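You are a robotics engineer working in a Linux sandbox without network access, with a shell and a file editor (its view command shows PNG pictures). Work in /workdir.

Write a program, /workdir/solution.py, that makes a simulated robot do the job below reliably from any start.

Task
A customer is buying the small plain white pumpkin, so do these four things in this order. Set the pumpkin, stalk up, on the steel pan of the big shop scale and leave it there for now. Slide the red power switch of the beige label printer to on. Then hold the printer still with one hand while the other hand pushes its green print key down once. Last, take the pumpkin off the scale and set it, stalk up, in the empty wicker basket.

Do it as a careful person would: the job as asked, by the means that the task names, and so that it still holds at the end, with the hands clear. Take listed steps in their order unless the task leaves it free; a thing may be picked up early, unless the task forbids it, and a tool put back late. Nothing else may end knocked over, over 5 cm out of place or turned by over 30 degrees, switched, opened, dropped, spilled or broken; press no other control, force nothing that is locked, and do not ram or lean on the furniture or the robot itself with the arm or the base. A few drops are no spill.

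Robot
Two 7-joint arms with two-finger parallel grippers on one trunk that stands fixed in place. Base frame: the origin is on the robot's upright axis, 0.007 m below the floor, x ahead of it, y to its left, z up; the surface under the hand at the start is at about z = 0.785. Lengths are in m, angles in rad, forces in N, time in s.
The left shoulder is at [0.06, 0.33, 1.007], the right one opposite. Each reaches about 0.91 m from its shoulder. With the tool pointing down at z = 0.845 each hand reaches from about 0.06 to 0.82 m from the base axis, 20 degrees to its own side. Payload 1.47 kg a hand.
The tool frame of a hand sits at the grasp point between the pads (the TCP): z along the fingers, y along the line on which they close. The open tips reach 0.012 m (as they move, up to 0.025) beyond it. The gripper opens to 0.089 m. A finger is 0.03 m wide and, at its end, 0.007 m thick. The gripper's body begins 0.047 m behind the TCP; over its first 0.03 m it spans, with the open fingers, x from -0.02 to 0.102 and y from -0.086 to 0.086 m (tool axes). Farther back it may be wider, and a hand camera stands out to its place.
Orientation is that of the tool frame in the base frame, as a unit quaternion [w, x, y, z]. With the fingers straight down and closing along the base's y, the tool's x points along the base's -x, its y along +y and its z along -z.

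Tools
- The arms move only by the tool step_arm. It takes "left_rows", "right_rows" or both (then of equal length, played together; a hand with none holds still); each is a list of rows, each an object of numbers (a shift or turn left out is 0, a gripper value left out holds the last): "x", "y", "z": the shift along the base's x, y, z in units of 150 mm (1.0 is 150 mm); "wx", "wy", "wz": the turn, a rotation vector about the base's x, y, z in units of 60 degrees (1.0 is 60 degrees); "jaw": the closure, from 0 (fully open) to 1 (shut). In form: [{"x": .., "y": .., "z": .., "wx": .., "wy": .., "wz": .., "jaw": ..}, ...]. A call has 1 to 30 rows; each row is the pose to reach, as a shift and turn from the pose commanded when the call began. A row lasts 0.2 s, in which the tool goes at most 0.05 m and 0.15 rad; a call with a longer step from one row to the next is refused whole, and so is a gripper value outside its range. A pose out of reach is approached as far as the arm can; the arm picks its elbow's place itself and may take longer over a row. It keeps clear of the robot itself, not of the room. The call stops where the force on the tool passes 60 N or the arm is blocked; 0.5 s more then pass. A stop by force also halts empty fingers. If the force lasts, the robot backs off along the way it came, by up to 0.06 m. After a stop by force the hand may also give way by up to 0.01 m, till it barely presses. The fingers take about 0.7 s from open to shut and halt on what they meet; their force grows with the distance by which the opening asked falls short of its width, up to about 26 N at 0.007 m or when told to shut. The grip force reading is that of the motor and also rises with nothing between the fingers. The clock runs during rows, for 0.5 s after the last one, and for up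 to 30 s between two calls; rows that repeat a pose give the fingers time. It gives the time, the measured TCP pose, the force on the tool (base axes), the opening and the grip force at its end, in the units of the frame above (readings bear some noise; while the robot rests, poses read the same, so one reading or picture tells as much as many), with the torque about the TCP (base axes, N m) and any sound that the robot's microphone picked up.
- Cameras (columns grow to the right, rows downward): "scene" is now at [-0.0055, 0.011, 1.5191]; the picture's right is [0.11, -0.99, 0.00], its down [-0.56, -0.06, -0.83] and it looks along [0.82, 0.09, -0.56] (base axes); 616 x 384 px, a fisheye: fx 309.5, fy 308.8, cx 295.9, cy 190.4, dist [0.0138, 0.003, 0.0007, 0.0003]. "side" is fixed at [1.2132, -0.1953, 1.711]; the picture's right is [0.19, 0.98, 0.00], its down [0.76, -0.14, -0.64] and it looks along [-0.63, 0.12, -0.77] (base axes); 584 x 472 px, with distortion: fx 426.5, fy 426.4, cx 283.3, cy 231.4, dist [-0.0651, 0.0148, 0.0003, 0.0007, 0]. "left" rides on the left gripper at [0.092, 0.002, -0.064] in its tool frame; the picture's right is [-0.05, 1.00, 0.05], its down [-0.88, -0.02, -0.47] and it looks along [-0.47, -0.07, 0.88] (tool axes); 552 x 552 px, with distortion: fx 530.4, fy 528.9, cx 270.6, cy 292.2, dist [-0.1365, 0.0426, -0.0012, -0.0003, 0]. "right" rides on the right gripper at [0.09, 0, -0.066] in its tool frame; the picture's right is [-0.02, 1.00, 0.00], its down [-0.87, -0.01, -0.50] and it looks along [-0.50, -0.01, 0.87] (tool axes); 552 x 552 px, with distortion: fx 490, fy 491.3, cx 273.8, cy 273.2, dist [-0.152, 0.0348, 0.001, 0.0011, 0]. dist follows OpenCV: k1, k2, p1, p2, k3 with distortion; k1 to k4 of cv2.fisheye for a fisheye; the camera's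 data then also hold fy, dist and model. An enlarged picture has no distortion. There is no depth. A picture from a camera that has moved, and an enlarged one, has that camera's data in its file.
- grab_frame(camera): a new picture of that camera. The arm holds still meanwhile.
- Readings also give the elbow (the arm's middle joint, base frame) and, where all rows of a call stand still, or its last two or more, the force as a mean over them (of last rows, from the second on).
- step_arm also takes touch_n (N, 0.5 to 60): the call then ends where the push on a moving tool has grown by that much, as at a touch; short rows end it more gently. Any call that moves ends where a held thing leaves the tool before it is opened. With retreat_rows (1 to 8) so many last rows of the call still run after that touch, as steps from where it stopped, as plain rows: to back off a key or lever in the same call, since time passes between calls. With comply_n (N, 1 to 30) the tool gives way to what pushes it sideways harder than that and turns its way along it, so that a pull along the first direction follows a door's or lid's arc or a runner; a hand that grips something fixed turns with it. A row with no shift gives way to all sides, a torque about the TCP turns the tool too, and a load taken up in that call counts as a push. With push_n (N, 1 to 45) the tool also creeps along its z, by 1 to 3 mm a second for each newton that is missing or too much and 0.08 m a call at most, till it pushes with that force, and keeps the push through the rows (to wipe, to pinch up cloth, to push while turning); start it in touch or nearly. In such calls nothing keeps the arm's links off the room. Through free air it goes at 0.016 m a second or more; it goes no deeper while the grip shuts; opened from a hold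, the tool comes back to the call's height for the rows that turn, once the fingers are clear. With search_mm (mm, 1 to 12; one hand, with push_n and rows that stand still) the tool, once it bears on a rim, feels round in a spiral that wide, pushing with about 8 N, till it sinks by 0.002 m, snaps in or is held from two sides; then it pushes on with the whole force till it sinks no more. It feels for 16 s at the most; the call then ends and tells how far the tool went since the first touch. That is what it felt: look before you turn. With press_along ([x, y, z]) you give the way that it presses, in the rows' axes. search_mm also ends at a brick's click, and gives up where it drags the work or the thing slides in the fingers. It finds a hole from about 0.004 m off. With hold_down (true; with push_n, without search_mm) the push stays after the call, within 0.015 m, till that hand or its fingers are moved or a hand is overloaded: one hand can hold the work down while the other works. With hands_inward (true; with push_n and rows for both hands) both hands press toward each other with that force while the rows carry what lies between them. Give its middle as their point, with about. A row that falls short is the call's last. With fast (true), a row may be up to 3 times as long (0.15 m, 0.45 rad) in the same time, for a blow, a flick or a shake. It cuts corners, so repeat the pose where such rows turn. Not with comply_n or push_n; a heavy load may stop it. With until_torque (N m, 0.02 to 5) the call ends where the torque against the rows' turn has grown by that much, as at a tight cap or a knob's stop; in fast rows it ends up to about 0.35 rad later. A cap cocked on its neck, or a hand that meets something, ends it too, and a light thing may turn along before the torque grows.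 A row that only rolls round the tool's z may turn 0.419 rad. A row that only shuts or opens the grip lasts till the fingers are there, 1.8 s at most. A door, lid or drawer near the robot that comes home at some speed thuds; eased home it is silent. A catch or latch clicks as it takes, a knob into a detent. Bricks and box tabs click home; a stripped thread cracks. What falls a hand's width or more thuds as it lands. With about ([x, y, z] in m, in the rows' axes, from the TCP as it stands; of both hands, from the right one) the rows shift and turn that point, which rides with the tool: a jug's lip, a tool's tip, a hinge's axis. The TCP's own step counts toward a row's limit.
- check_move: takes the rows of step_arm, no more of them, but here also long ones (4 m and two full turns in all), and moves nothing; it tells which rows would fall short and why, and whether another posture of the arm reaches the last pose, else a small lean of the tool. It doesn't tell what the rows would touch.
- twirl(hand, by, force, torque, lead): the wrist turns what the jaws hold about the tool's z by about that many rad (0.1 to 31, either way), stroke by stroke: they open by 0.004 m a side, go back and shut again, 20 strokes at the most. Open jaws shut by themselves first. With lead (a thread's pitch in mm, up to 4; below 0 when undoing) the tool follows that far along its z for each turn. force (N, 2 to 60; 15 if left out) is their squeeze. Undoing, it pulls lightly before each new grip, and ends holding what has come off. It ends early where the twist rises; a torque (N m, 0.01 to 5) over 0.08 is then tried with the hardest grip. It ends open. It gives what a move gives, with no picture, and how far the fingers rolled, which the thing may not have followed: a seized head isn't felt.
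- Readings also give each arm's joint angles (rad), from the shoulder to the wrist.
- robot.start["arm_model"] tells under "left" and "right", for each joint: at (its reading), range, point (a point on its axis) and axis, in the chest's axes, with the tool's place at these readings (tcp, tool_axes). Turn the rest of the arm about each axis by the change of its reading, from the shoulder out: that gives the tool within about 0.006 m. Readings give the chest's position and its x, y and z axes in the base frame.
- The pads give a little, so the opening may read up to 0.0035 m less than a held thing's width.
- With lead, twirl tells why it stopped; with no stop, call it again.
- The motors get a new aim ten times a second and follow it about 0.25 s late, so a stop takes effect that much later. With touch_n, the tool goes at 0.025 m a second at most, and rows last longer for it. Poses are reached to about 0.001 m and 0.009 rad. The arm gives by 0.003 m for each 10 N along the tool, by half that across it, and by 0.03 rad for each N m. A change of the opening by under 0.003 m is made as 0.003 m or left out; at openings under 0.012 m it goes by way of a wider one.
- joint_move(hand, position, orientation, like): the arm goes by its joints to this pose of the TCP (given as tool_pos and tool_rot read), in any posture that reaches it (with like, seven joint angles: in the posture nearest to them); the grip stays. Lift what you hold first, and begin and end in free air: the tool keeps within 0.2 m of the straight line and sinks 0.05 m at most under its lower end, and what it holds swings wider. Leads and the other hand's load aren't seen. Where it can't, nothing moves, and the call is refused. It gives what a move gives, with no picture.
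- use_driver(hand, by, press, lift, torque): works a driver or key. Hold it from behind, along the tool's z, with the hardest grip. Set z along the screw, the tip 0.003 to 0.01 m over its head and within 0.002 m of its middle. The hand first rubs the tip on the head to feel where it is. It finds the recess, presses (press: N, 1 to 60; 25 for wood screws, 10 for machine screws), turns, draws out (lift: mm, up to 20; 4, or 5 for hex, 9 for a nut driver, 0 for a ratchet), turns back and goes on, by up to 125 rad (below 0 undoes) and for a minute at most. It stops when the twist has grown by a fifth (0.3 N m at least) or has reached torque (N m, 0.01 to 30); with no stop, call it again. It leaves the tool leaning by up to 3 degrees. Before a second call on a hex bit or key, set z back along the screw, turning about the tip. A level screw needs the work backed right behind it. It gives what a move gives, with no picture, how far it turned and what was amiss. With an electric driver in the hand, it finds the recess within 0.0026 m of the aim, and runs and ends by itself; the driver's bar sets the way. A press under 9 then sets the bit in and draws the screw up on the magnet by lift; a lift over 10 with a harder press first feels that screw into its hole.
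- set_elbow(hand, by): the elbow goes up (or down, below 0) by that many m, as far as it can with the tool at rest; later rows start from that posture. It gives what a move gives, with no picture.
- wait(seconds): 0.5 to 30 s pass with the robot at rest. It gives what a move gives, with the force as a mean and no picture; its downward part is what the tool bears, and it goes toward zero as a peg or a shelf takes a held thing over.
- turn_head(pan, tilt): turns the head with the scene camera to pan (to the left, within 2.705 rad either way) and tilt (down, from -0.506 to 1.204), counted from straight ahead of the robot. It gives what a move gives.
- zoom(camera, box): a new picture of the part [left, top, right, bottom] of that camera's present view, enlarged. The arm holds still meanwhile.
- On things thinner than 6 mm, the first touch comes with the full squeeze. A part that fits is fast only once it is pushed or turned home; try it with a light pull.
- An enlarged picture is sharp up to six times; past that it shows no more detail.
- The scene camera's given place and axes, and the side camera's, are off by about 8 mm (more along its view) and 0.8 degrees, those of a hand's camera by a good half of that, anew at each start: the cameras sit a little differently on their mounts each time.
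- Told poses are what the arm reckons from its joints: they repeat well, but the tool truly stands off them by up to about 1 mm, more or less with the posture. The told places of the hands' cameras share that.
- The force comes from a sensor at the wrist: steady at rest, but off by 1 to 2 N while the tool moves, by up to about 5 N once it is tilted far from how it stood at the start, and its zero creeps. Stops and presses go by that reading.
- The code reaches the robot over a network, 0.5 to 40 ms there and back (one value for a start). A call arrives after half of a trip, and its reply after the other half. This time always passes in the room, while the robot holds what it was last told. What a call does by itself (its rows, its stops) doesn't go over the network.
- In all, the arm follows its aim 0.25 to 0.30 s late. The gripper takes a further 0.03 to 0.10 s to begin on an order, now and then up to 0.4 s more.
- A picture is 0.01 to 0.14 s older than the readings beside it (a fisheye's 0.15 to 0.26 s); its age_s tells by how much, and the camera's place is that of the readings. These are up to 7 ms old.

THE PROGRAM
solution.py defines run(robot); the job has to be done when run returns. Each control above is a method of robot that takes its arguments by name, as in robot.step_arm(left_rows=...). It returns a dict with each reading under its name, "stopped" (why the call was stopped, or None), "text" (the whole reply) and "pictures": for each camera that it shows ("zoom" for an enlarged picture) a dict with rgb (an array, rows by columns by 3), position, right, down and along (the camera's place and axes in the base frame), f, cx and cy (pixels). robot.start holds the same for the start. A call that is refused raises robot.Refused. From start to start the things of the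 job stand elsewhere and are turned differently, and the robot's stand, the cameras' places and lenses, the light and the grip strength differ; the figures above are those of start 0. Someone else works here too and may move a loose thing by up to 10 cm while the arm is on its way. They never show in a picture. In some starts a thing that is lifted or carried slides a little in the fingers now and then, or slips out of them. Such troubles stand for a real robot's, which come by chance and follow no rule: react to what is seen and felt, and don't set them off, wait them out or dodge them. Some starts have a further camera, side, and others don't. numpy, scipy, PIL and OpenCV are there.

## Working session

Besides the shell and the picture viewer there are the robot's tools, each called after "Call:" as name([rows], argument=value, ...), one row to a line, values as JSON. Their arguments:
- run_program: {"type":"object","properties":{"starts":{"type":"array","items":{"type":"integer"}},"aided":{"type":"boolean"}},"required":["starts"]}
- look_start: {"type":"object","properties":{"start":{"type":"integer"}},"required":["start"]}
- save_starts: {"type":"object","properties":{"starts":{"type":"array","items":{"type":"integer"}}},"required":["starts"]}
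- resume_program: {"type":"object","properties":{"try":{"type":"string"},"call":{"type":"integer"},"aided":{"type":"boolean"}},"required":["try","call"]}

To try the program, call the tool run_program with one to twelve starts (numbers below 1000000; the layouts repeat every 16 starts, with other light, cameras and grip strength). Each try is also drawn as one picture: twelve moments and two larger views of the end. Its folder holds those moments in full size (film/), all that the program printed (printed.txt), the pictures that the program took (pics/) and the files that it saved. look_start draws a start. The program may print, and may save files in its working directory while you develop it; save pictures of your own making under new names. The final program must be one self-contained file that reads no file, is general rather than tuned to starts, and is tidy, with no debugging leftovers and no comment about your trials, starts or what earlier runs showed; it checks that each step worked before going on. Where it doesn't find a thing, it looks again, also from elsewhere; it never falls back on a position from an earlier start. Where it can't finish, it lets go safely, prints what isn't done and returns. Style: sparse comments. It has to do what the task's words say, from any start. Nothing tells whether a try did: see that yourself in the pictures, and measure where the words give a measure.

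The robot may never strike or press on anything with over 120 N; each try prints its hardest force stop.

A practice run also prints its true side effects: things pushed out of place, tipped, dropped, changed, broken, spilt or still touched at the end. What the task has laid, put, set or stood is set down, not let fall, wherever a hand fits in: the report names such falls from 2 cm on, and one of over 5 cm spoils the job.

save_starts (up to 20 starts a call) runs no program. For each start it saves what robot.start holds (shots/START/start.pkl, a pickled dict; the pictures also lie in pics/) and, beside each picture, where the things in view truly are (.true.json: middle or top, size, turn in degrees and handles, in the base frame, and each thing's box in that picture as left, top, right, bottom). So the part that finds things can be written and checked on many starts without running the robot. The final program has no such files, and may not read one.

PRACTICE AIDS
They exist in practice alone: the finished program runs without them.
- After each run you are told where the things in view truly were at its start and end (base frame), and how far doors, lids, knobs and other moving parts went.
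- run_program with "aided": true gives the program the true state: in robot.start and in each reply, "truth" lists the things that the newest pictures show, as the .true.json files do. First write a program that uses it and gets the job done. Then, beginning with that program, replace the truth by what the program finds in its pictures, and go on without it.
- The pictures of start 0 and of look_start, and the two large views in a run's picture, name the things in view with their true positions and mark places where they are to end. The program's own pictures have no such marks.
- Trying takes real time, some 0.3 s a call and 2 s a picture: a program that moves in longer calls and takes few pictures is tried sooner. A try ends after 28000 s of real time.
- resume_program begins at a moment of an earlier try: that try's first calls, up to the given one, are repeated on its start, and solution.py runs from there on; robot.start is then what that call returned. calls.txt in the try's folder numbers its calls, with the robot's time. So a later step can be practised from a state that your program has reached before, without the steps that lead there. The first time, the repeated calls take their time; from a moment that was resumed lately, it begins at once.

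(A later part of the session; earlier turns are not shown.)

```bash
cd /workdir && cat src/2_survey.py src/3_things.py
```

```text
TALLEST = .3


@cache
def matches(a, b):
    """Pixels of the same spots in two views."""
    (pa, da), (pb, db) = a.features, b.features
    if min(len(pa), len(pb)) < 10:
        return np.zeros((0, 2)), np.zeros((0, 2))
    pairs = [m for m, n in cv2.BFMatcher().knnMatch(da, db, k=2) if m.distance < .72 * n.distance]
    pa, pb = pa[[m.queryIdx for m in pairs]], pb[[m.trainIdx for m in pairs]]
    if len(pairs) < 12:
        return pa[:0], pb[:0]
    _, agree = cv2.findHomography(pa, pb, cv2.RANSAC, 1.5)
    keep = np.flatnonzero(agree) if agree is not None and agree.sum() >= 10 else []
    keep = keep[::len(keep) // 50 + 1]
    return pa[keep], pb[keep]


def calibrate(arms):
    """Correct the cameras' mounts till all views agree on the counter's grain; returns the counter's height."""
    views = [view for arm in arms for view in arm.views]
    levels = np.arange(.55, 1.0, .004)
    pairs, heights = [], []
    for a, b in itertools.combinations(views, 2):
        pa, pb = matches(a, b)
        if len(pa) and np.linalg.norm(a.place - b.place) > .05:
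            z = levels[:, None, None]
            misfit = np.median(np.linalg.norm(a.on_plane(pa, z) - b.on_plane(pb, z), axis=2), axis=1)
            pairs.append((a, b, pa, pb, misfit))
            heights += [np.argmin(misfit)] * len(pa)
    if len(pairs) < 6:
        raise Trouble("the counter can't be made out")
    level = int(np.median(heights))
    pairs = [pair for pair in pairs if pair[4][level] < .03]
    spread = np.tile(np.repeat([.003, .006], 3), len(arms))

    def residuals(x):
        for arm, mount in zip(arms, x[1:].reshape(-1, 6)):
            arm.mount[:] = mount
        return np.concatenate([(a.on_plane(pa, x[0]) - b.on_plane(pb, x[0]))[:, :2].ravel()
                               * 700 / np.hypot(a.place[2] - x[0], b.place[2] - x[0])
                               for a, b, pa, pb, _ in pairs] + [np.tile(x[1:] / spread / 6, 36)])

    x = np.r_[levels[level], np.concatenate([arm.mount for arm in arms])]
    for tolerance in (4, .7):
        x = least_squares(residuals, x, loss="cauchy", f_scale=tolerance, x_scale=.001, ftol=1e-4).x
    residuals(x)
    return float(x[0])


class Relief:
    """Heights over a part of the counter, from the level at which the views agree."""
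    CELL = .004

    def __init__(self, views, counter, low, high):
        self.views, self.corner = views, at_height(low, counter)
        self.shape = tuple(np.int32(np.subtract(high, low) / self.CELL))
        self.fine = tuple(2 * n for n in self.shape)
        self.levels = np.arange(0, TALLEST, self.CELL)
        self.agreement = np.zeros((len(self.levels), *self.shape), np.float32)
        for i, level in enumerate(self.levels):
            corner = self.corner + [-self.CELL / 4, -self.CELL / 4, level]
            total, squares, count = np.zeros((3, *self.fine), np.float32)
            for view in views:
                flat = view.flatten(view.detail, corner, self.CELL / 2, self.fine)
                total += flat
                squares += flat * flat
                count += flat != 0
            count = np.maximum(count, 1)
            likeness = self.pooled((total * total - squares) / np.maximum(count * (count - 1), 1))
            self.agreement[i] = likeness / (self.pooled(squares / count) + .1) * self.pooled(1 - 1 / count)

    def pooled(self, image):
        return cv2.GaussianBlur(cv2.resize(image, self.shape[::-1], interpolation=cv2.INTER_AREA), (0, 0), 1.2)

    def agreement_at(self, points):
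        cells = (points - self.corner) / self.CELL
        return ndimage.map_coordinates(self.agreement, np.roll(cells, 1, axis=1).T, order=1)

    def surface(self, height):
        return self.corner + np.dstack([*np.indices(self.shape) * self.CELL, height])

    def skyline(self):
        """The top of all that stands on the counter. Plain things reach up to the lowest clear line of sight."""
        height = np.float32(self.levels[np.argmax(self.agreement - .8 * self.levels[:, None, None], 0)])
        sure = (self.agreement.max(0) > .36) & (abs(height - cv2.medianBlur(height, 5)) < .01)
        sure = ndimage.binary_opening(sure, np.ones((3, 3)))
        surface, bound = self.surface(height), np.where(sure, height, TALLEST)
        details = [view.sample(view.detail, cv2.resize(surface, self.fine[::-1])) for view in self.views]
        total = sum(details)
        for view, own in zip(self.views, details):
            rest = total - own
            likeness = self.pooled(own * rest) / np.sqrt(self.pooled(own * own) * self.pooled(rest * rest) + .01)
            seen = surface[ndimage.binary_erosion(sure & (likeness > .5))] - self.corner
            rays = view.place - self.corner - seen
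            for level in self.levels[::2]:
                passed = (seen + rays * (level - seen[:, 2:]) / rays[:, 2:])[seen[:, 2] < level, :2]
                cells = tuple(np.clip(np.int32(passed / self.CELL + .5), 0, np.subtract(self.shape, 1)).T)
                bound[cells] = np.minimum(bound[cells], level)
        bare = np.argwhere(ndimage.grey_opening(sure & (height < .01), 17))
        counter = cv2.fillConvexPoly(np.zeros(self.shape), cv2.convexHull(np.int32(bare[:, ::-1])), 1)
        bound = np.where(np.maximum.accumulate(counter), ndimage.median_filter(bound, 3), -TALLEST)
        return self.surface(np.where(sure, bound, ndimage.grey_opening(bound, 5)))


# Camera place, spot looked at and the hand's azimuth for the left arm; the right one mirrors them.
STATIONS = [((.50, .53, 1.48), (.58, .57), .9), ((.34, .55, 1.51), (.32, .58), .8), ((.37, .42, 1.51), (.31, .43), .1),
            ((.56, .34, 1.47), (.68, .33), .2), ((.40, .27, 1.51), (.34, .27), -.3),
            ((.52, .14, 1.47), (.70, .08), -.5), ((.37, .08, 1.49), (.34, .05), -1.2)]


def survey(arms):
    """Look over the whole counter with both hands' cameras."""
    rounds = [[arm.viewing(np.multiply(eye, (1, arm.side, 1)), (x, y * arm.side, .78), azimuth * arm.side)
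               for eye, (x, y), azimuth in STATIONS] for arm in arms]
    for arm, poses in zip(arms, rounds):
        arm.jaw(0)
        arm.go((at_height(arm.pose[0], max(arm.pose[0][2], 1.18)), arm.pose[1]))
        arm.swing(poses[0])
    for arm, poses in zip(arms, rounds):
        for pose in poses:
            arm.go(pose)
            arm.look()
        arm.swing(poses[1])
    counter = calibrate(arms)
    for arm, poses in zip(arms, rounds):
        for way in (-1, 1):
            arm.swing((np.array([.42, arm.side * (.28 + .13 * way), counter + TALLEST + .06]),
                       pointing(1.8 * way * arm.side, 0)))
            arm.look()
        arm.swing(arm.rest(counter))
    return Relief([view for arm in arms for view in arm.views[1:]], calibrate(arms), (.1, -.84), (1.06, .84))


# ---------------------------------------------------------------- finding things

@dataclass(eq=False)
class Thing:
    """The point under a thing's middle, its turn, its size against its model, and how well the model fits."""
    foot: np.ndarray
    yaw: float = 0.0
    size: float = 1.0
    fit: float = 0.0

    def at(self, points):
        return self.foot + self.size * np.asarray(points) @ yawed(self.yaw).T

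    def local(self, points):
        return (np.asarray(points) - self.foot) @ yawed(self.yaw) / self.size

    def fitted(self, score, step):
        def varied(x):
            return Thing(self.foot + [x[0], x[1], 0], self.yaw + 12 * x[2], self.size + 6 * x[3])

        options = dict(initial_simplex=np.vstack([np.zeros(4), np.eye(4) * step]), xatol=step / 30, fatol=1)
        best = minimize(lambda x: -score(varied(x)), np.zeros(4), method="Nelder-Mead", options=options)
        return replace(varied(best.x), fit=-best.fun)


def best_of(things, least):
    return max((thing for thing in things if thing.fit > least), key=lambda thing: thing.fit, default=None)


def grid(xs, ys, zs):
    return np.array(list(itertools.product(*map(np.atleast_1d, (xs, ys, zs)))), float)


def ring(radius, z, count):
    angles = np.arange(count) * 2 * np.pi / count
    return np.column_stack([radius * np.cos(angles), radius * np.sin(angles), np.full(count, z)])


def frame(low, high, z, count):
    """Points along the sides of a level rectangle, and their outward normals."""
    xs, ys = np.linspace(low, high, count + 2)[1:-1].T
    points = np.vstack([grid(low[0], ys, z), grid(high[0], ys, z), grid(xs, low[1], z), grid(xs, high[1], z)])
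    return points, np.repeat([[-1, 0, 0], [1, 0, 0], [0, -1, 0], [0, 1, 0]], count, axis=0)


def steps_across(view, thing, edges, gap):
    """How the tones just inside a thing's edges differ from those just outside."""
    points, normals = edges
    inside, outside = view.sample(view.tones, thing.at([points - gap * normals, points + gap * normals]))
    return (inside - outside) * (inside * outside != 0)


def spots(view, mix, radius, z, count):
    """The places at height z where a patch of that radius stands out most in a mix of the tones."""
    sigma = .7 * radius * view.lens[0, 0] / (view.place[2] - z)
    image = view.tones @ np.float32(mix)
    peak = (cv2.GaussianBlur(image, (0, 0), sigma) - cv2.GaussianBlur(image, (0, 0), 2 * sigma)) * view.valid
    rows, columns = np.nonzero((peak == ndimage.maximum_filter(peak, int(4 * sigma) | 1)) & (peak > 0))
    order = np.argsort(-peak[rows, columns])[:count]
    return view.on_plane(np.column_stack([columns, rows])[order], z)


# Models at size 1. The scale's x points away from its front, the basket's along its short side.
PAN_HALF, PAN_TOP = np.array([.11, .148]), .1055
SCALE_MARKS = np.vstack([
    grid(np.linspace(-.1, .09, 12), (-.153, .153), .102), grid(-.12, np.linspace(-.14, .14, 15), .094),
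    grid((-.162, -.156), (-.063, -.057), .066), grid(-.16, np.linspace(.065, .095, 4), .063)])
BASKET_HALF, BASKET_RIM, BASKET_FLOOR = np.array([.12, .164]), .118, .009
BASKET_MARKS = np.vstack([frame(-BASKET_HALF, BASKET_HALF, BASKET_RIM, 10)[0],
                          frame((-.08, -.12), (.08, .12), BASKET_FLOOR, 4)[0]])

# The printer's x points to its front; the switch slides along y, toward the key.
PRINTER_TOP, KEY_STROKE, SWITCH_STROKE = .075, .004, .016
KEY, SWITCH = np.array([.044, .03, .0875]), np.array([.044, -.044, .0928])
PANEL_EDGES = frame((-.0095, -.06), (.07, .06), PRINTER_TOP, 12)
KEY_EDGES = frame(KEY[:2] - (.013, .016), KEY[:2] + (.013, .016), KEY[2] - .001, 5)

# The pumpkin is narrowest along its x. Its outline is given in mm, every 6 degrees.
STALK, WAIST = np.array([.0035, .0035, .0604]), np.array([0, 0, .04])
OUTLINE = ring(np.array([
    42.7, 43.5, 44.0, 44.4, 44.6, 43.9, 42.5, 44.5, 47.4, 49.0, 48.9, 47.3, 48.9, 50.8, 51.9,
    53.2, 53.6, 51.4, 49.8, 51.7, 52.2, 51.1, 49.7, 47.9, 45.6, 43.1, 43.4, 43.9, 44.0, 43.9,
    42.9, 42.5, 44.9, 46.7, 47.3, 47.2, 46.1, 44.5, 44.4, 45.6, 46.4, 47.0, 47.5, 47.3, 46.3,
    45.1, 47.9, 50.6, 51.9, 52.1, 51.8, 51.3, 49.5, 47.2, 48.4, 47.9, 46.4, 44.5, 41.7, 41.3]) / 1000, WAIST[2], 60)
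PUMPKIN_EDGES = OUTLINE, ring(1, 0, 60)
BROWN = np.array([-.5, .7, 1])


def find_in_relief(relief, marks, yaws, sizes, least):
    """The placing of a model at which the relief best bears out its marks."""
    coarse = ndimage.maximum_filter(relief.agreement, 3)[:, ::2, ::2]
    rows, columns = coarse.shape[1:]
    coarse, guesses = np.pad(coarse, [(0, 0), (32, 32), (32, 32)]), []
    for yaw, size in itertools.product(yaws, sizes):
        offsets = Thing(np.zeros(3), yaw, size).at(marks) / relief.CELL / [2, 2, 1]
        total = sum(coarse[k, i:i + rows, j:j + columns] for i, j, k in np.int32(offsets + [32.5, 32.5, .5]))
        cell = at_height(np.unravel_index(np.argmax(total), total.shape), 0)
        guesses.append(Thing(relief.corner + 2 * relief.CELL * cell, yaw, size, total.max()))
    guesses.sort(key=lambda thing: -thing.fit)
    return best_of((guess.fitted(lambda thing: relief.agreement_at(thing.at(marks)).mean(), .004)
                    for guess in guesses[:4]), least)


def find_scale(relief):
    return find_in_relief(relief, SCALE_MARKS, np.arange(-.6, .61, .06), np.arange(.88, 1.13, .03), .25)


def find_basket(relief, size):
    return find_in_relief(relief, BASKET_MARKS, np.arange(-1.56, 1.57, .06), size * np.array([.97, 1, 1.03]), .25)


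def printer_score(view, gap, thing):
    panel = steps_across(view, thing, PANEL_EDGES, gap) @ [1, 0, -1]
    key = steps_across(view, thing, KEY_EDGES, gap) @ [-.5, -1, 0]
    return sum(np.tanh(steps / .5).sum() / max(np.count_nonzero(steps), .6 * len(steps)) for steps in (panel, key))


def find_printer(views, counter, size, last=None):
    """The printer, known by a green key on a pale panel."""
    guesses = [(np.inf, views[0], last)] if last else []
    for view in views:
        for key in spots(view, (0, -1, 0), .014 * size, counter + KEY[2] * size, 3):
            for yaw in np.arange(0, 2 * np.pi, .12):
                thing = Thing(key - size * yawed(yaw) @ KEY, yaw, size)
                guesses.append((printer_score(view, .005, thing), view, thing))
    found = []
    for _, view, thing in sorted(guesses, key=lambda guess: -guess[0])[:3]:
        for gap in (.003, .0012):
            thing = thing.fitted(partial(printer_score, view, gap), gap / 2)
        found.append(thing)
    return best_of(found, .6)


def switch_travel(view, printer):
    """How far the switch stands toward on, as a share of its stroke; None if it isn't seen."""
    along = np.arange(-.0125, .03, .0005)
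    strip = printer.at(SWITCH + grid(np.linspace(-.005, .005, 5), along, -.002))
    tones = view.sample(view.tones, strip).reshape(5, -1, 3)
    red = tones[..., 1].mean(0) - np.percentile(tones[..., 1], 30)
    if red.max() < .15 or not tones[..., 0].all():
        return None
    return float(along[red > red.max() / 2].mean() / SWITCH_STROKE)


def find_stalks(view, support, size):
    """Places that look like a brown stalk amid plain white skin, and how much so."""
    stalks = spots(view, BROWN, .005 * size, support + STALK[2] * size, 150)
    skin = np.vstack([ring(.013, 0, 12), ring(.023, 0, 18), ring(.033, -.005, 24)]) * size
    around = np.ma.masked_equal(view.sample(view.tones, stalks[:, None] + skin), 0)
    tone = np.ma.median(around, axis=1)
    brown = (view.sample(view.tones, stalks) - tone).dot([0, .7, 1])
    mottle = around.std(axis=1).dot([.15, 1, 1])
    lighter, _, yellower = (tone - np.median(view.tones[::4, ::4], axis=(0, 1))).T
    white = np.exp(np.minimum(lighter, 0) - 2 * np.maximum(yellower, -.3))
    return stalks, (white * brown / (mottle + .02)).filled(0) * (around[..., 0].count(axis=1) > 30)


def stalk_in_place(view, pumpkin):
    shifts = np.linspace(-.005, .005, 11)
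    probes = pumpkin.at(STALK + grid(shifts, shifts, 0))[:, None] + np.vstack([ring(.002, 0, 6), ring(.01, 0, 12)])
    brown = view.sample(view.tones, probes) @ BROWN
    return (brown[:, :6].mean(1) - np.percentile(brown[:, 6:], 80, axis=1)).max() > .3


def amid_wicker(view, pumpkin):
    """Whether a strong weave shows all round the pumpkin."""
    patches = ring(.08, 0, 12)[:, None] + grid(*[np.linspace(-.008, .008, 9)] * 2, 0)
    light = view.sample(view.tones, pumpkin.at(patches))[..., 0]
    return np.percentile(abs(np.diff(light)).mean(1), 25) > .07


def outline_contrast(view, gap, pumpkin):
    return np.linalg.norm(steps_across(view, pumpkin, PUMPKIN_EDGES, gap) * [1, 1.5, 1.5], axis=1)


def find_pumpkins(views, support, size):
    """Upright pumpkins on a surface at height support, the likeliest first."""
    def score(view, gap, thing):
        return np.tanh(outline_contrast(view, gap, thing) / .25).mean()

    seen = [(view, *stalk) for view in views for stalk in zip(*find_stalks(view, support, size)) if stalk[1] > 1]
    if not seen:
        return []
    views, stalks, likeness = map(np.array, zip(*seen))
    distances = np.linalg.norm(stalks[:, None] - stalks, axis=2)
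    votes, found = (distances < .006) @ likeness, []
    enough = votes.max() / 2
    while votes.max() > enough and len(found) < 3:
        same = distances[np.argmax(votes)] < .006
        votes[same] = 0
        view, stalk = min(zip(views[same], stalks[same]), key=lambda pair: apart(pair[0].place, pair[1]))
        turns = [Thing(stalk - size * yawed(yaw) @ STALK, yaw, size) for yaw in np.arange(0, 2 * np.pi, .09)]
        scores = np.array([score(view, .0022, thing) for thing in turns])
        peaks = scores * (scores == ndimage.maximum_filter1d(scores, 5, mode="wrap"))
        rough = best_of((turns[i].fitted(partial(score, view, .0018), .0012) for i in np.argsort(-peaks)[:6]), -1)
        fine = rough.fitted(partial(score, view, .0009), .0005)
        on, *off = (outline_contrast(view, .0009, replace(fine, size=fine.size * k)) for k in (1, .94, 1.06))
        found.append(replace(fine, fit=np.mean(on > sum(off))))
    return found
```

```bash
cd /workdir && cat src/4_room.py; cat dev/build.sh dev/trace.py dev/ed.py dev/off.py dev/show.py
```

```text
# ---------------------------------------------------------------- planning

def walls(inner, outer, bottom, top):
    (a, b), (c, d) = inner, outer
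    return [((x0, y0, bottom), (x1, y1, top))
            for x0, x1, y0, y1 in ((a, c, -d, d), (-c, -a, -d, d), (-c, c, b, d), (-c, c, -d, -b))]


# The known things as boxes (low corner, high corner) at size 1.
BOXES = {
    "counter": [((-2, -2, -1), (2, 2, 0))],
    "scale": [((-.198, -.155, 0), (.13, .155, .072)), ((-.125, -.155, 0), (.13, .155, PAN_TOP)),
              ((.11, -.12, 0), (.25, .12, .5))],
    "basket": walls((.097, .142), (.12, .165), 0, .06) + walls((.105, .151), (.128, .172), .06, .123),
    "printer": [((-.103, -.061, 0), (.07, .061, PRINTER_TOP)), ((-.103, -.061, 0), (-.008, .061, .083)),
                ((-.026, -.018, 0), (-.014, .018, .098)), ((.07, -.02, 0), (.1, .02, .05)),
                ((.031, .0135, 0), (.057, .046, KEY[2])), ((.033, -.05, 0), (.055, -.023, SWITCH[2]))],
    "pumpkin": [((-.045, -.05, 0), (.045, .053, .068))]}


class Room:
    """The things of the job, and everything else that the hands must keep clear of."""

    def __init__(self, relief, **things):
        self.things = dict(things, counter=Thing(relief.corner * UP))
        self.corner, self.voxel, self.counter = relief.corner, 2 * relief.CELL, relief.corner[2]
        top = relief.skyline()
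        height = top[..., 2] - self.counter
        self.bare = (top * [1, 1, 0] + self.counter * UP)[::12, ::12][
            ndimage.minimum_filter(abs(height) < .006, 37, mode="constant")[::12, ::12]]
        beside = np.inf
        for name, thing in things.items():
            local = thing.local(top)[..., :2]
            low, high = np.min(BOXES[name], (0, 1))[:2], np.max(BOXES[name], (0, 1))[:2]
            beside = np.minimum(beside, np.linalg.norm(local - np.clip(local, low, high), axis=2))
        height[beside < .018] = 0
        height = np.where(beside < .05, ndimage.grey_opening(height, 7), ndimage.grey_opening(height, 3))
        tall = ndimage.maximum_filter(ndimage.grey_opening(height * (height > .16), 5), 5)
        height = np.maximum(height, tall)[::2, ::2]
        levels = np.arange(80) * self.voxel
        self.free = ndimage.distance_transform_edt((levels > height[..., None]) | (height[..., None] < .012))

    def clearance(self, balls, above=-np.inf, ignoring=()):
        """The least gap around each set of balls; what reaches no higher than above doesn't count."""
        centres = balls[..., :3]
        cells = np.moveaxis((centres - self.corner) / self.voxel, -1, 0)
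        gap = ndimage.map_coordinates(self.free, cells, order=1, mode="nearest") * self.voxel
        for name, thing in self.things.items():
            local = thing.local(centres)
            for low, high in BOXES[name] if name not in ignoring else ():
                if thing.at(high)[2] > above:
                    gap = np.minimum(gap, thing.size * np.linalg.norm(local - np.clip(local, low, high), axis=-1))
        return (gap - balls[..., 3]).min(-1)

    def route(self, chain, start, end, hand, margin, other, ignoring=()):
        """Poses from above start to above end that keep margin from the room and clear of the other arm."""
        spin = np.subtract(*chain.bearing(end)) - np.subtract(*chain.bearing(start))
        tip, shift = turn_between(start[1], yawed(-spin) @ end[1]), end[0] - start[0]
        shares = np.linspace(0, 1, 4 + int(max(np.linalg.norm(shift) / .03, abs(spin) / .11)))
        rots = np.array([yawed(share * spin) @ turn(share * tip) @ start[1] for share in shares])
        rises, paths = np.arange(0, .45, .01), []
        for bow in (0, .07, -.07, .14, -.14, .22, -.22):
            aside = bow * yawed(heading(shift))[:, 1]
            places = start[0] + np.outer(shares, shift) + np.outer(4 * shares * (1 - shares), aside)
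            balls = placed(hand, (places + rises[:, None, None] * UP, rots))
            clear = self.clearance(balls, ignoring=ignoring) > margin
            if clear[-1].all():
                z = places[:, 2] + ndimage.maximum_filter1d(rises[np.argmax(clear, 0)], 3)
                places[:, 2] = np.minimum(np.maximum.accumulate(z), np.maximum.accumulate(z[::-1])[::-1])
                paths.append((abs(bow) + places[:, 2].max() + places[:, 2].mean(), list(zip(places, rots))))
        for _, path in sorted(paths, key=lambda item: item[0]):
            if all(self.admits(chain, pose, hand, other) for pose in [end] + path[::-1]):
                return path
        return None

    def admits(self, chain, pose, hand, other):
        q = chain.posture(pose)
        if q is None:
            return False
        balls = chain.balls(q, hand)
        return gap_between(balls, other) > .01 and self.clearance(balls[-5:]) > .01


# A wide pumpkin fits the jaws only with their line leaning: its width at size 1 for each lean.
JAW_SPAN = .0888
WIDTHS = {-20: .0873, -10: .0866, 0: .0863, 10: .0863, 16: .0859, 22: .0847, 26: .0839, 30: .0833, 33: .082, 36: .08}
GRASP_CENTRE = np.array([-.0006, .002, .0325])
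APPROACH = .09


class Grip:
    """A way to hold the pumpkin: the lean of the jaws' line, the side that the hand comes from, and its tilt."""

    def __init__(self, size, lean, side, tilt):
        self.lean = lean
        axes = yawed(np.interp(lean, (10, 30), (0, .14))) @ turn([0, -np.radians(lean), 0])
        self.rot = axes @ pointing(side * np.pi / 2, np.radians(tilt))
        centre = size * GRASP_CENTRE + side * np.interp(tilt, (0, 16, 36), (0, .005, .003)) * axes[:, 1]
        lowest = (centre + OPEN_TIPS @ self.rot.T)[:, 2].min()
        self.grounded = lowest < .004
        self.offset = centre + axes[:, 2] * max(-.002, (.001 - lowest) / axes[2, 2])
        self.width = size * WIDTHS[lean]
        self.cost = (8 * shortfall(JAW_SPAN - self.width, -.0002, .0025) + (lean / 25) ** 2
                     + (max(lean - 27, 0) / 3) ** 2 * (1 + tilt / 36) + .3 * ((tilt - 16) / 20) ** 2)
        self.swept = np.vstack([placed(OPEN_HAND, backed((np.zeros(3), np.eye(3)), distance))
                                for distance in np.linspace(0, APPROACH, 4)])
        body = (size * ring(.018, .033, 6) - self.offset) @ self.rot
        self.loaded = np.vstack([OPEN_HAND, np.column_stack([body, np.full(6, .034 * size)])])

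    def pose(self, foot, rot):
        return foot + rot @ self.offset, rot @ self.rot

    def on(self, pumpkin):
        return self.pose(pumpkin.foot, yawed(pumpkin.yaw))


def handling_costs(room, arms, grips, placings):
    """For each arm, grip and placing of the pumpkin: how awkward it is to take or leave it there."""
    feet, rots = np.array([p.foot for p in placings]), np.array([yawed(p.yaw) for p in placings])
    costs = np.zeros((len(arms), len(grips), len(placings)))
    for i, grip in enumerate(grips):
        pose = grip.pose(feet, rots)
        costs[:, i] = [np.max([arm.chain.strain(p) for p in (pose, moved(pose, .05 * UP), backed(pose, APPROACH))], 0)
                       for arm in arms]
        near = np.isfinite(costs[:, i]).any(0)
        gap = room.clearance(placed(grip.swept, (pose[0][near], pose[1][near])), feet[0, 2] + .012, ["pumpkin"])
        costs[:, i, near] += 3 * shortfall(gap, -.002, .025)
    return costs


def transfers(room, arms, grips, pumpkin, site, later_site=None):
    """Ways (arm, grip, placing) to bring the pumpkin to a site, the best first."""
    own = np.array([grip.cost for grip in grips])[:, None]
    there = handling_costs(room, arms, grips, site)
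    total = handling_costs(room, arms, grips, [pumpkin]) + own + there - [p.fit for p in site]
    if later_site:
        onward = (handling_costs(room, arms, grips, later_site) - [p.fit for p in later_site]).min(2, keepdims=True)
        total += np.minimum((there + own + onward).min((0, 1)), 30)
    for _ in range(40):
        a, g, p = np.unravel_index(np.argmin(total), total.shape)
        if np.isinf(total[a, g, p]):
            return
        total[a, g] = np.inf
        yield arms[a], grips[g], site[p]


def fingertip(rot, direction):
    """The part of the shut fingers' end that leads in a direction, from the TCP."""
    corners = SHUT_TIP @ np.swapaxes(rot, -1, -2)
    weights = np.exp(corners @ direction / .001)[..., None]
    return (weights * corners).sum(-2) / weights.sum(-2)


def finger_postures(yaw):
    return np.array([yawed(yaw + azimuth) @ turn([0, -tilt, 0]) @ pointing(roll, 0)
                     for azimuth in np.arange(12) * np.pi / 6 for tilt in (.15, .35, .55, .75)
                     for roll in np.arange(8) * np.pi / 4])


def pressing(rots, spot):
    """Poses that put the shut fingers down on a spot, and their costs."""
    return (spot - fingertip(rots, -UP), rots), rots[:, 2, 1] ** 2 + 1 - rots[:, 2, 2] ** 2


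def sliding(rots, printer):
    """Poses that put the shut fingers against the off side of the switch, and their costs."""
    way = yawed(printer.yaw)[:, 1]
    lead, sole = fingertip(rots, way), (SHUT_TIP @ rots[:, 2].T).min(0)
    places = printer.at((SWITCH[0], SWITCH[1] - .0055, PRINTER_TOP)) + np.column_stack([-lead[:, :2], .005 - sole])
    fits = (lead[:, 2] - sole < .007) & (rots[..., 2] @ way > -.01)
    askew = 2 * (rots[..., 0] @ way) * (rots[..., 1] @ way)
    return (places, rots), np.where(fits, 2 * askew ** 2 + 1 - rots[:, 2, 2] ** 2, np.inf)


def two_handed(room, arms, hold_spots, pushes, push_costs, stroke):
    """Ways (holder, its pose, pusher, its pose) to hold the printer down while working it, the best first."""
    def usable(arm, poses, costs, shifts):
        balls = np.concatenate([placed(SHUT_HAND, moved(poses, shift)) for shift in shifts], 1)
        costs = (costs + arm.chain.strain(poses) + arm.chain.strain(backed(poses, APPROACH))
                 + shortfall(room.clearance(balls, ignoring=["printer"]), .01, .04)
                 + shortfall(room.clearance(placed(SHUT_HAND[:-3], poses)), .004, .012)
                 + shortfall(-(poses[1] @ arm.lens_axis)[:, 2], .6, .8))
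        return [(costs[i], (poses[0][i], poses[1][i]), balls[i]) for i in np.argsort(costs)[:120] if costs[i] < 9]

    pairs = []
    for (holder, pusher), spot in itertools.product((arms, arms[::-1]), hold_spots):
        poses, costs = pressing(pushes[1], spot)
        beside_controls = room.clearance(placed(SHUT_FINGERS, poses), above=spot[2] + .002)
        holds = usable(holder, poses, costs + 2 * shortfall(beside_controls, .005, .01), [0])
        for (a, hold, held), (b, push, swept) in itertools.product(holds, usable(pusher, pushes, push_costs, stroke)):
            spread = holder.side * (backed(hold, .27)[0] - backed(push, .27)[0])[1]
            if spread > .08:
                cost = a + b + shortfall(spread, .08, .25) + 3 * shortfall(gap_between(held, swept), .012, .035)
                pairs.append((cost, holder, hold, pusher, push))
    for cost, holder, hold, pusher, push in sorted(pairs, key=lambda pair: pair[0])[:200]:
        q = holder.chain.posture(hold)
        if cost < np.inf and q is not None and room.admits(pusher.chain, push, SHUT_HAND,
                                                           holder.chain.balls(q, SHUT_HAND)):
            yield holder, hold, pusher, push


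#!/bin/bash
# build.sh            -> final solution.py
# build.sh f1 f2 ...  -> src + logging wrapper + extra dev files
cd /workdir
if [ $# -eq 0 ]; then cat src/*.py > solution.py; else cat src/*.py "$@" dev/logwrap.py > solution.py; fi
python3 -m py_compile solution.py && wc -l solution.py


import sys as _s
_T = open('trace.txt', 'w')
def _p(*a):
    print(*a, file=_T, flush=True)
def _wrap(cls, name, after):
    f = getattr(cls, name)
    def g(self, *a, **k):
        r = f(self, *a, **k); after(self, r, *a, **k); return r
    setattr(cls, name, g)
def _where():
    f, n = _s._getframe(3), []
    while f:
        if f.f_code.co_name not in ('g', 'move', 'shift', 'go', 'run', '<module>') and 'self' in f.f_locals: n.append(f.f_code.co_name)
        f = f.f_back
    return '<'.join(n[:2])
def _play(self, r, rows, **k):
    t = self.readings['text']; heard = t[t.find('heard'):].split('\n')[0][:40] if 'heard' in t else ''
    _p('%6.1f' % self.readings['clock'], self.name[0], _where(), len(rows), k or '', 'p', self.pose[0], 'F', np.round(self.read('force'), 1), 'w', self.read('width'), 'oF %.0f' % self.readings[('left' if self.name == 'right' else 'right') + '_force'][2], heard, '' if not r else 'TOUCH' if 'as was asked' in r else 'STOP ' + r[:90])
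_wrap(Arm, 'play', _play)
def _plan(self, r, *a):
    arm, g, path = r
    _p('PLAN', arm.name, 'lean', g.lean, 'tilt %d' % np.degrees(np.arccos(-g.rot[2, 2])), 'grasp', g.on(self.things['pumpkin'])[0], 'side %d' % np.sign(g.rot[1, 0]), 'to', path[-1][0], 'top %.3f' % max(p[0][2] for p in path))
_wrap(Job, 'plan', _plan)
_wrap(Job, 'pumpkin_in', lambda self, r, *a: _p('SEE pumpkin', r and '%s yaw %.0f size %.3f fit %.2f' % (r.foot, np.degrees(wrap(r.yaw - 2.88)), r.size, r.fit)))
_wrap(Job, 'printer_in', lambda self, r, v: _p('SEE printer', r and '%s yaw %.1f size %.3f fit %.2f switch %s' % (r.foot, np.degrees(wrap(r.yaw + 1.571)), r.size, r.fit, switch_travel(v, r))))
def _stands(self, r, arm):
    p = self.things['printer']; n = p.fitted(partial(printer_score, arm.views[-1], .003), .001)
    _p('STANDS', arm.name, r, 'fit %.2f' % n.fit, n.at(KEY) - p.at(KEY))
_wrap(Job, 'printer_stands', _stands)
_survey = survey
def survey(arms):
    _LOG['relief'] = relief = _survey(arms)
    _LOG['mounts'] = [a.mount.copy() for a in arms]; _LOG['counter'] = relief.corner[2]
    globals()['_relief'] = _LOG.pop('relief')
    return relief
def _rec(self, r):
    relief = _relief
    _p('SURVEY', 'counter %.4f' % relief.corner[2], *['%s %s %.0f %.3f %.2f;' % (n, t.foot[:2], np.degrees(wrap(t.yaw)), t.size, t.fit) for n, t in self.things.items()])
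    h = (self.room.free == 0).sum(2) * self.room.voxel
    a = np.hstack([cv2.resize(relief.skyline()[::-1, ::-1, 2] - relief.corner[2], h.shape[::-1], interpolation=0), h[::-1, ::-1]])
    cv2.imwrite('sky.png', cv2.resize(cv2.applyColorMap(np.uint8(np.clip(a / .3, 0, 1) * 255), cv2.COLORMAP_TURBO), None, fx=2, fy=2, interpolation=0))
_wrap(Job, 'look_around', _rec)
def _pick(self, r, arm, g, tol):
    pose = g.on(self.things['pumpkin']); s = self.things['pumpkin'].size
    _p('PICK', r, 'lean', g.lean, 'tilt %d' % np.degrees(np.arccos(-g.rot[2, 2])), 'side %d' % np.sign(g.rot[1, 0]), 'grounded', g.grounded, 'size %.3f' % s, 'w/s %.4f' % (arm.read('width') / s), 'off(tool)', np.round(1000 * (arm.pose[0] - pose[0]) @ pose[1], 1), 'grip', arm.read('grip_force'))
_wrap(Job, 'pick', _pick)
def edit(name,*pairs):
    import glob
    p=glob.glob(f'/workdir/src/{name}*')[0]; s=open(p).read()
    for a,b in zip(pairs[::2],pairs[1::2]):
        if isinstance(a,tuple):
            i=s.index(a[0]); j=s.index(a[1],i+1) if a[1] else len(s); s=s[:i]+b+s[j:]
        else:
            assert a in s,('missing',a); s=s.replace(a,b)
    open(p,'w').write(s)
import sys,glob,pickle,time,os,re
sys.path.insert(0,'/workdir/dev')
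from io_ import load
from tab import truth
exec(''.join(open(f).read() for f in sorted(glob.glob('/workdir/src/*.py'))))
np.set_printoptions(suppress=True,precision=4,linewidth=200)
def alltruth(s):
    T={}
    for k in (s%16+16,s%16,s): T.update(truth(k))
    return T
def offline(d):
    "arms with all views of a run (fingers taken as open unless a log says otherwise)"
    s=int(d.rstrip('/').split('start')[-1])
    if os.path.exists(d+'/log.pkl'):
        L=pickle.load(open(d+'/log.pkl','rb')); rd=L['start']
    else:
        L=None; rd=pickle.load(open(f'/workdir/shots/{s}/start.pkl','rb'))
    arms=[Arm(None,n,dict(rd)) for n in ('right','left')]
    for a in arms:
        if L:
            for n,pic,r in L['looks']:
                if n==a.name: a.readings.update(r); a.keep(pic).tag=r.get('tag')
            continue
        C=a.pose[1].T@a.views[0].told_axes
        for f in sorted(glob.glob(f'{d}/pics/*_{a.name}.png'))[1:]:
            c=load(f); A=np.column_stack([c[k] for k in ('right','down','along')]); R=A@C.T
            a.readings[a.name+'_tool_pos']=c['position']-R@a.lens_place
            a.readings[a.name+'_tool_rot']=np.roll(Rotation.from_matrix(R).as_quat(),1)
            a.keep(c)
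    return arms,alltruth(s)
def colour(h,top=.28):
    im=cv2.applyColorMap(np.uint8(np.clip(np.nan_to_num(h)/top*255,0,255)),cv2.COLORMAP_TURBO); im[np.isnan(h)]=128; return im

SURVEYS=sorted(glob.glob('/workdir/runs/00[89]_start*'),key=lambda d:int(d.split('start')[-1])%16)
def cached(d):
    "arms (calibrated), truth, counter z, relief"
    arms,T=offline(d); f=d+'/cache.pkl'
    if not os.path.exists(f):
        keep=[a.views for a in arms]
        for a in arms: a.views=a.views[:7]
        z=calibrate(arms); R=Relief([v for a in arms for v in a.views[1:]],z,(.1,-.84),(1.04,.84)); matches.cache_clear()
        D=dict(R.__dict__); D['agreement']=np.float16(D['agreement']); D.pop('views',None)
        pickle.dump((z,[a.mount for a in arms],D),open(f,'wb'))
        for a,k in zip(arms,keep): a.views=k
    z,M,D=pickle.load(open(f,'rb'))
    for a,m in zip(arms,M): a.mount[:]=m
    R=Relief.__new__(Relief); R.__dict__.update(D); R.agreement=np.float32(R.agreement); R.views=[v for a in arms for v in a.views[1:7]]
    return arms,T,z,R
"show.py cols size pattern rundirs... : montage of logged looks whose tag matches"
import sys,pickle,re,cv2,numpy as np
cols,size,pat=int(sys.argv[1]),int(sys.argv[2]),sys.argv[3]; ims=[]
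for d in sys.argv[4:]:
    for i,(n,p,r) in enumerate(pickle.load(open(d+'/log.pkl','rb'))['looks']):
        lab='%s #%d %s %s'%(d.rstrip('/').split('start')[-1],i,n[0],r['tag'])
        if re.search(pat,lab):
            im=cv2.resize(np.uint8(p['rgb'])[...,::-1],(size,size),interpolation=cv2.INTER_AREA); cv2.putText(im,lab,(3,14),0,.45,(0,0,255)); ims.append(im)
ims+=[ims[0]*0]*(-len(ims)%cols)
cv2.imwrite('/workdir/dev/m.png',np.vstack([np.hstack(ims[i:i+cols]) for i in range(0,len(ims),cols)]))
```

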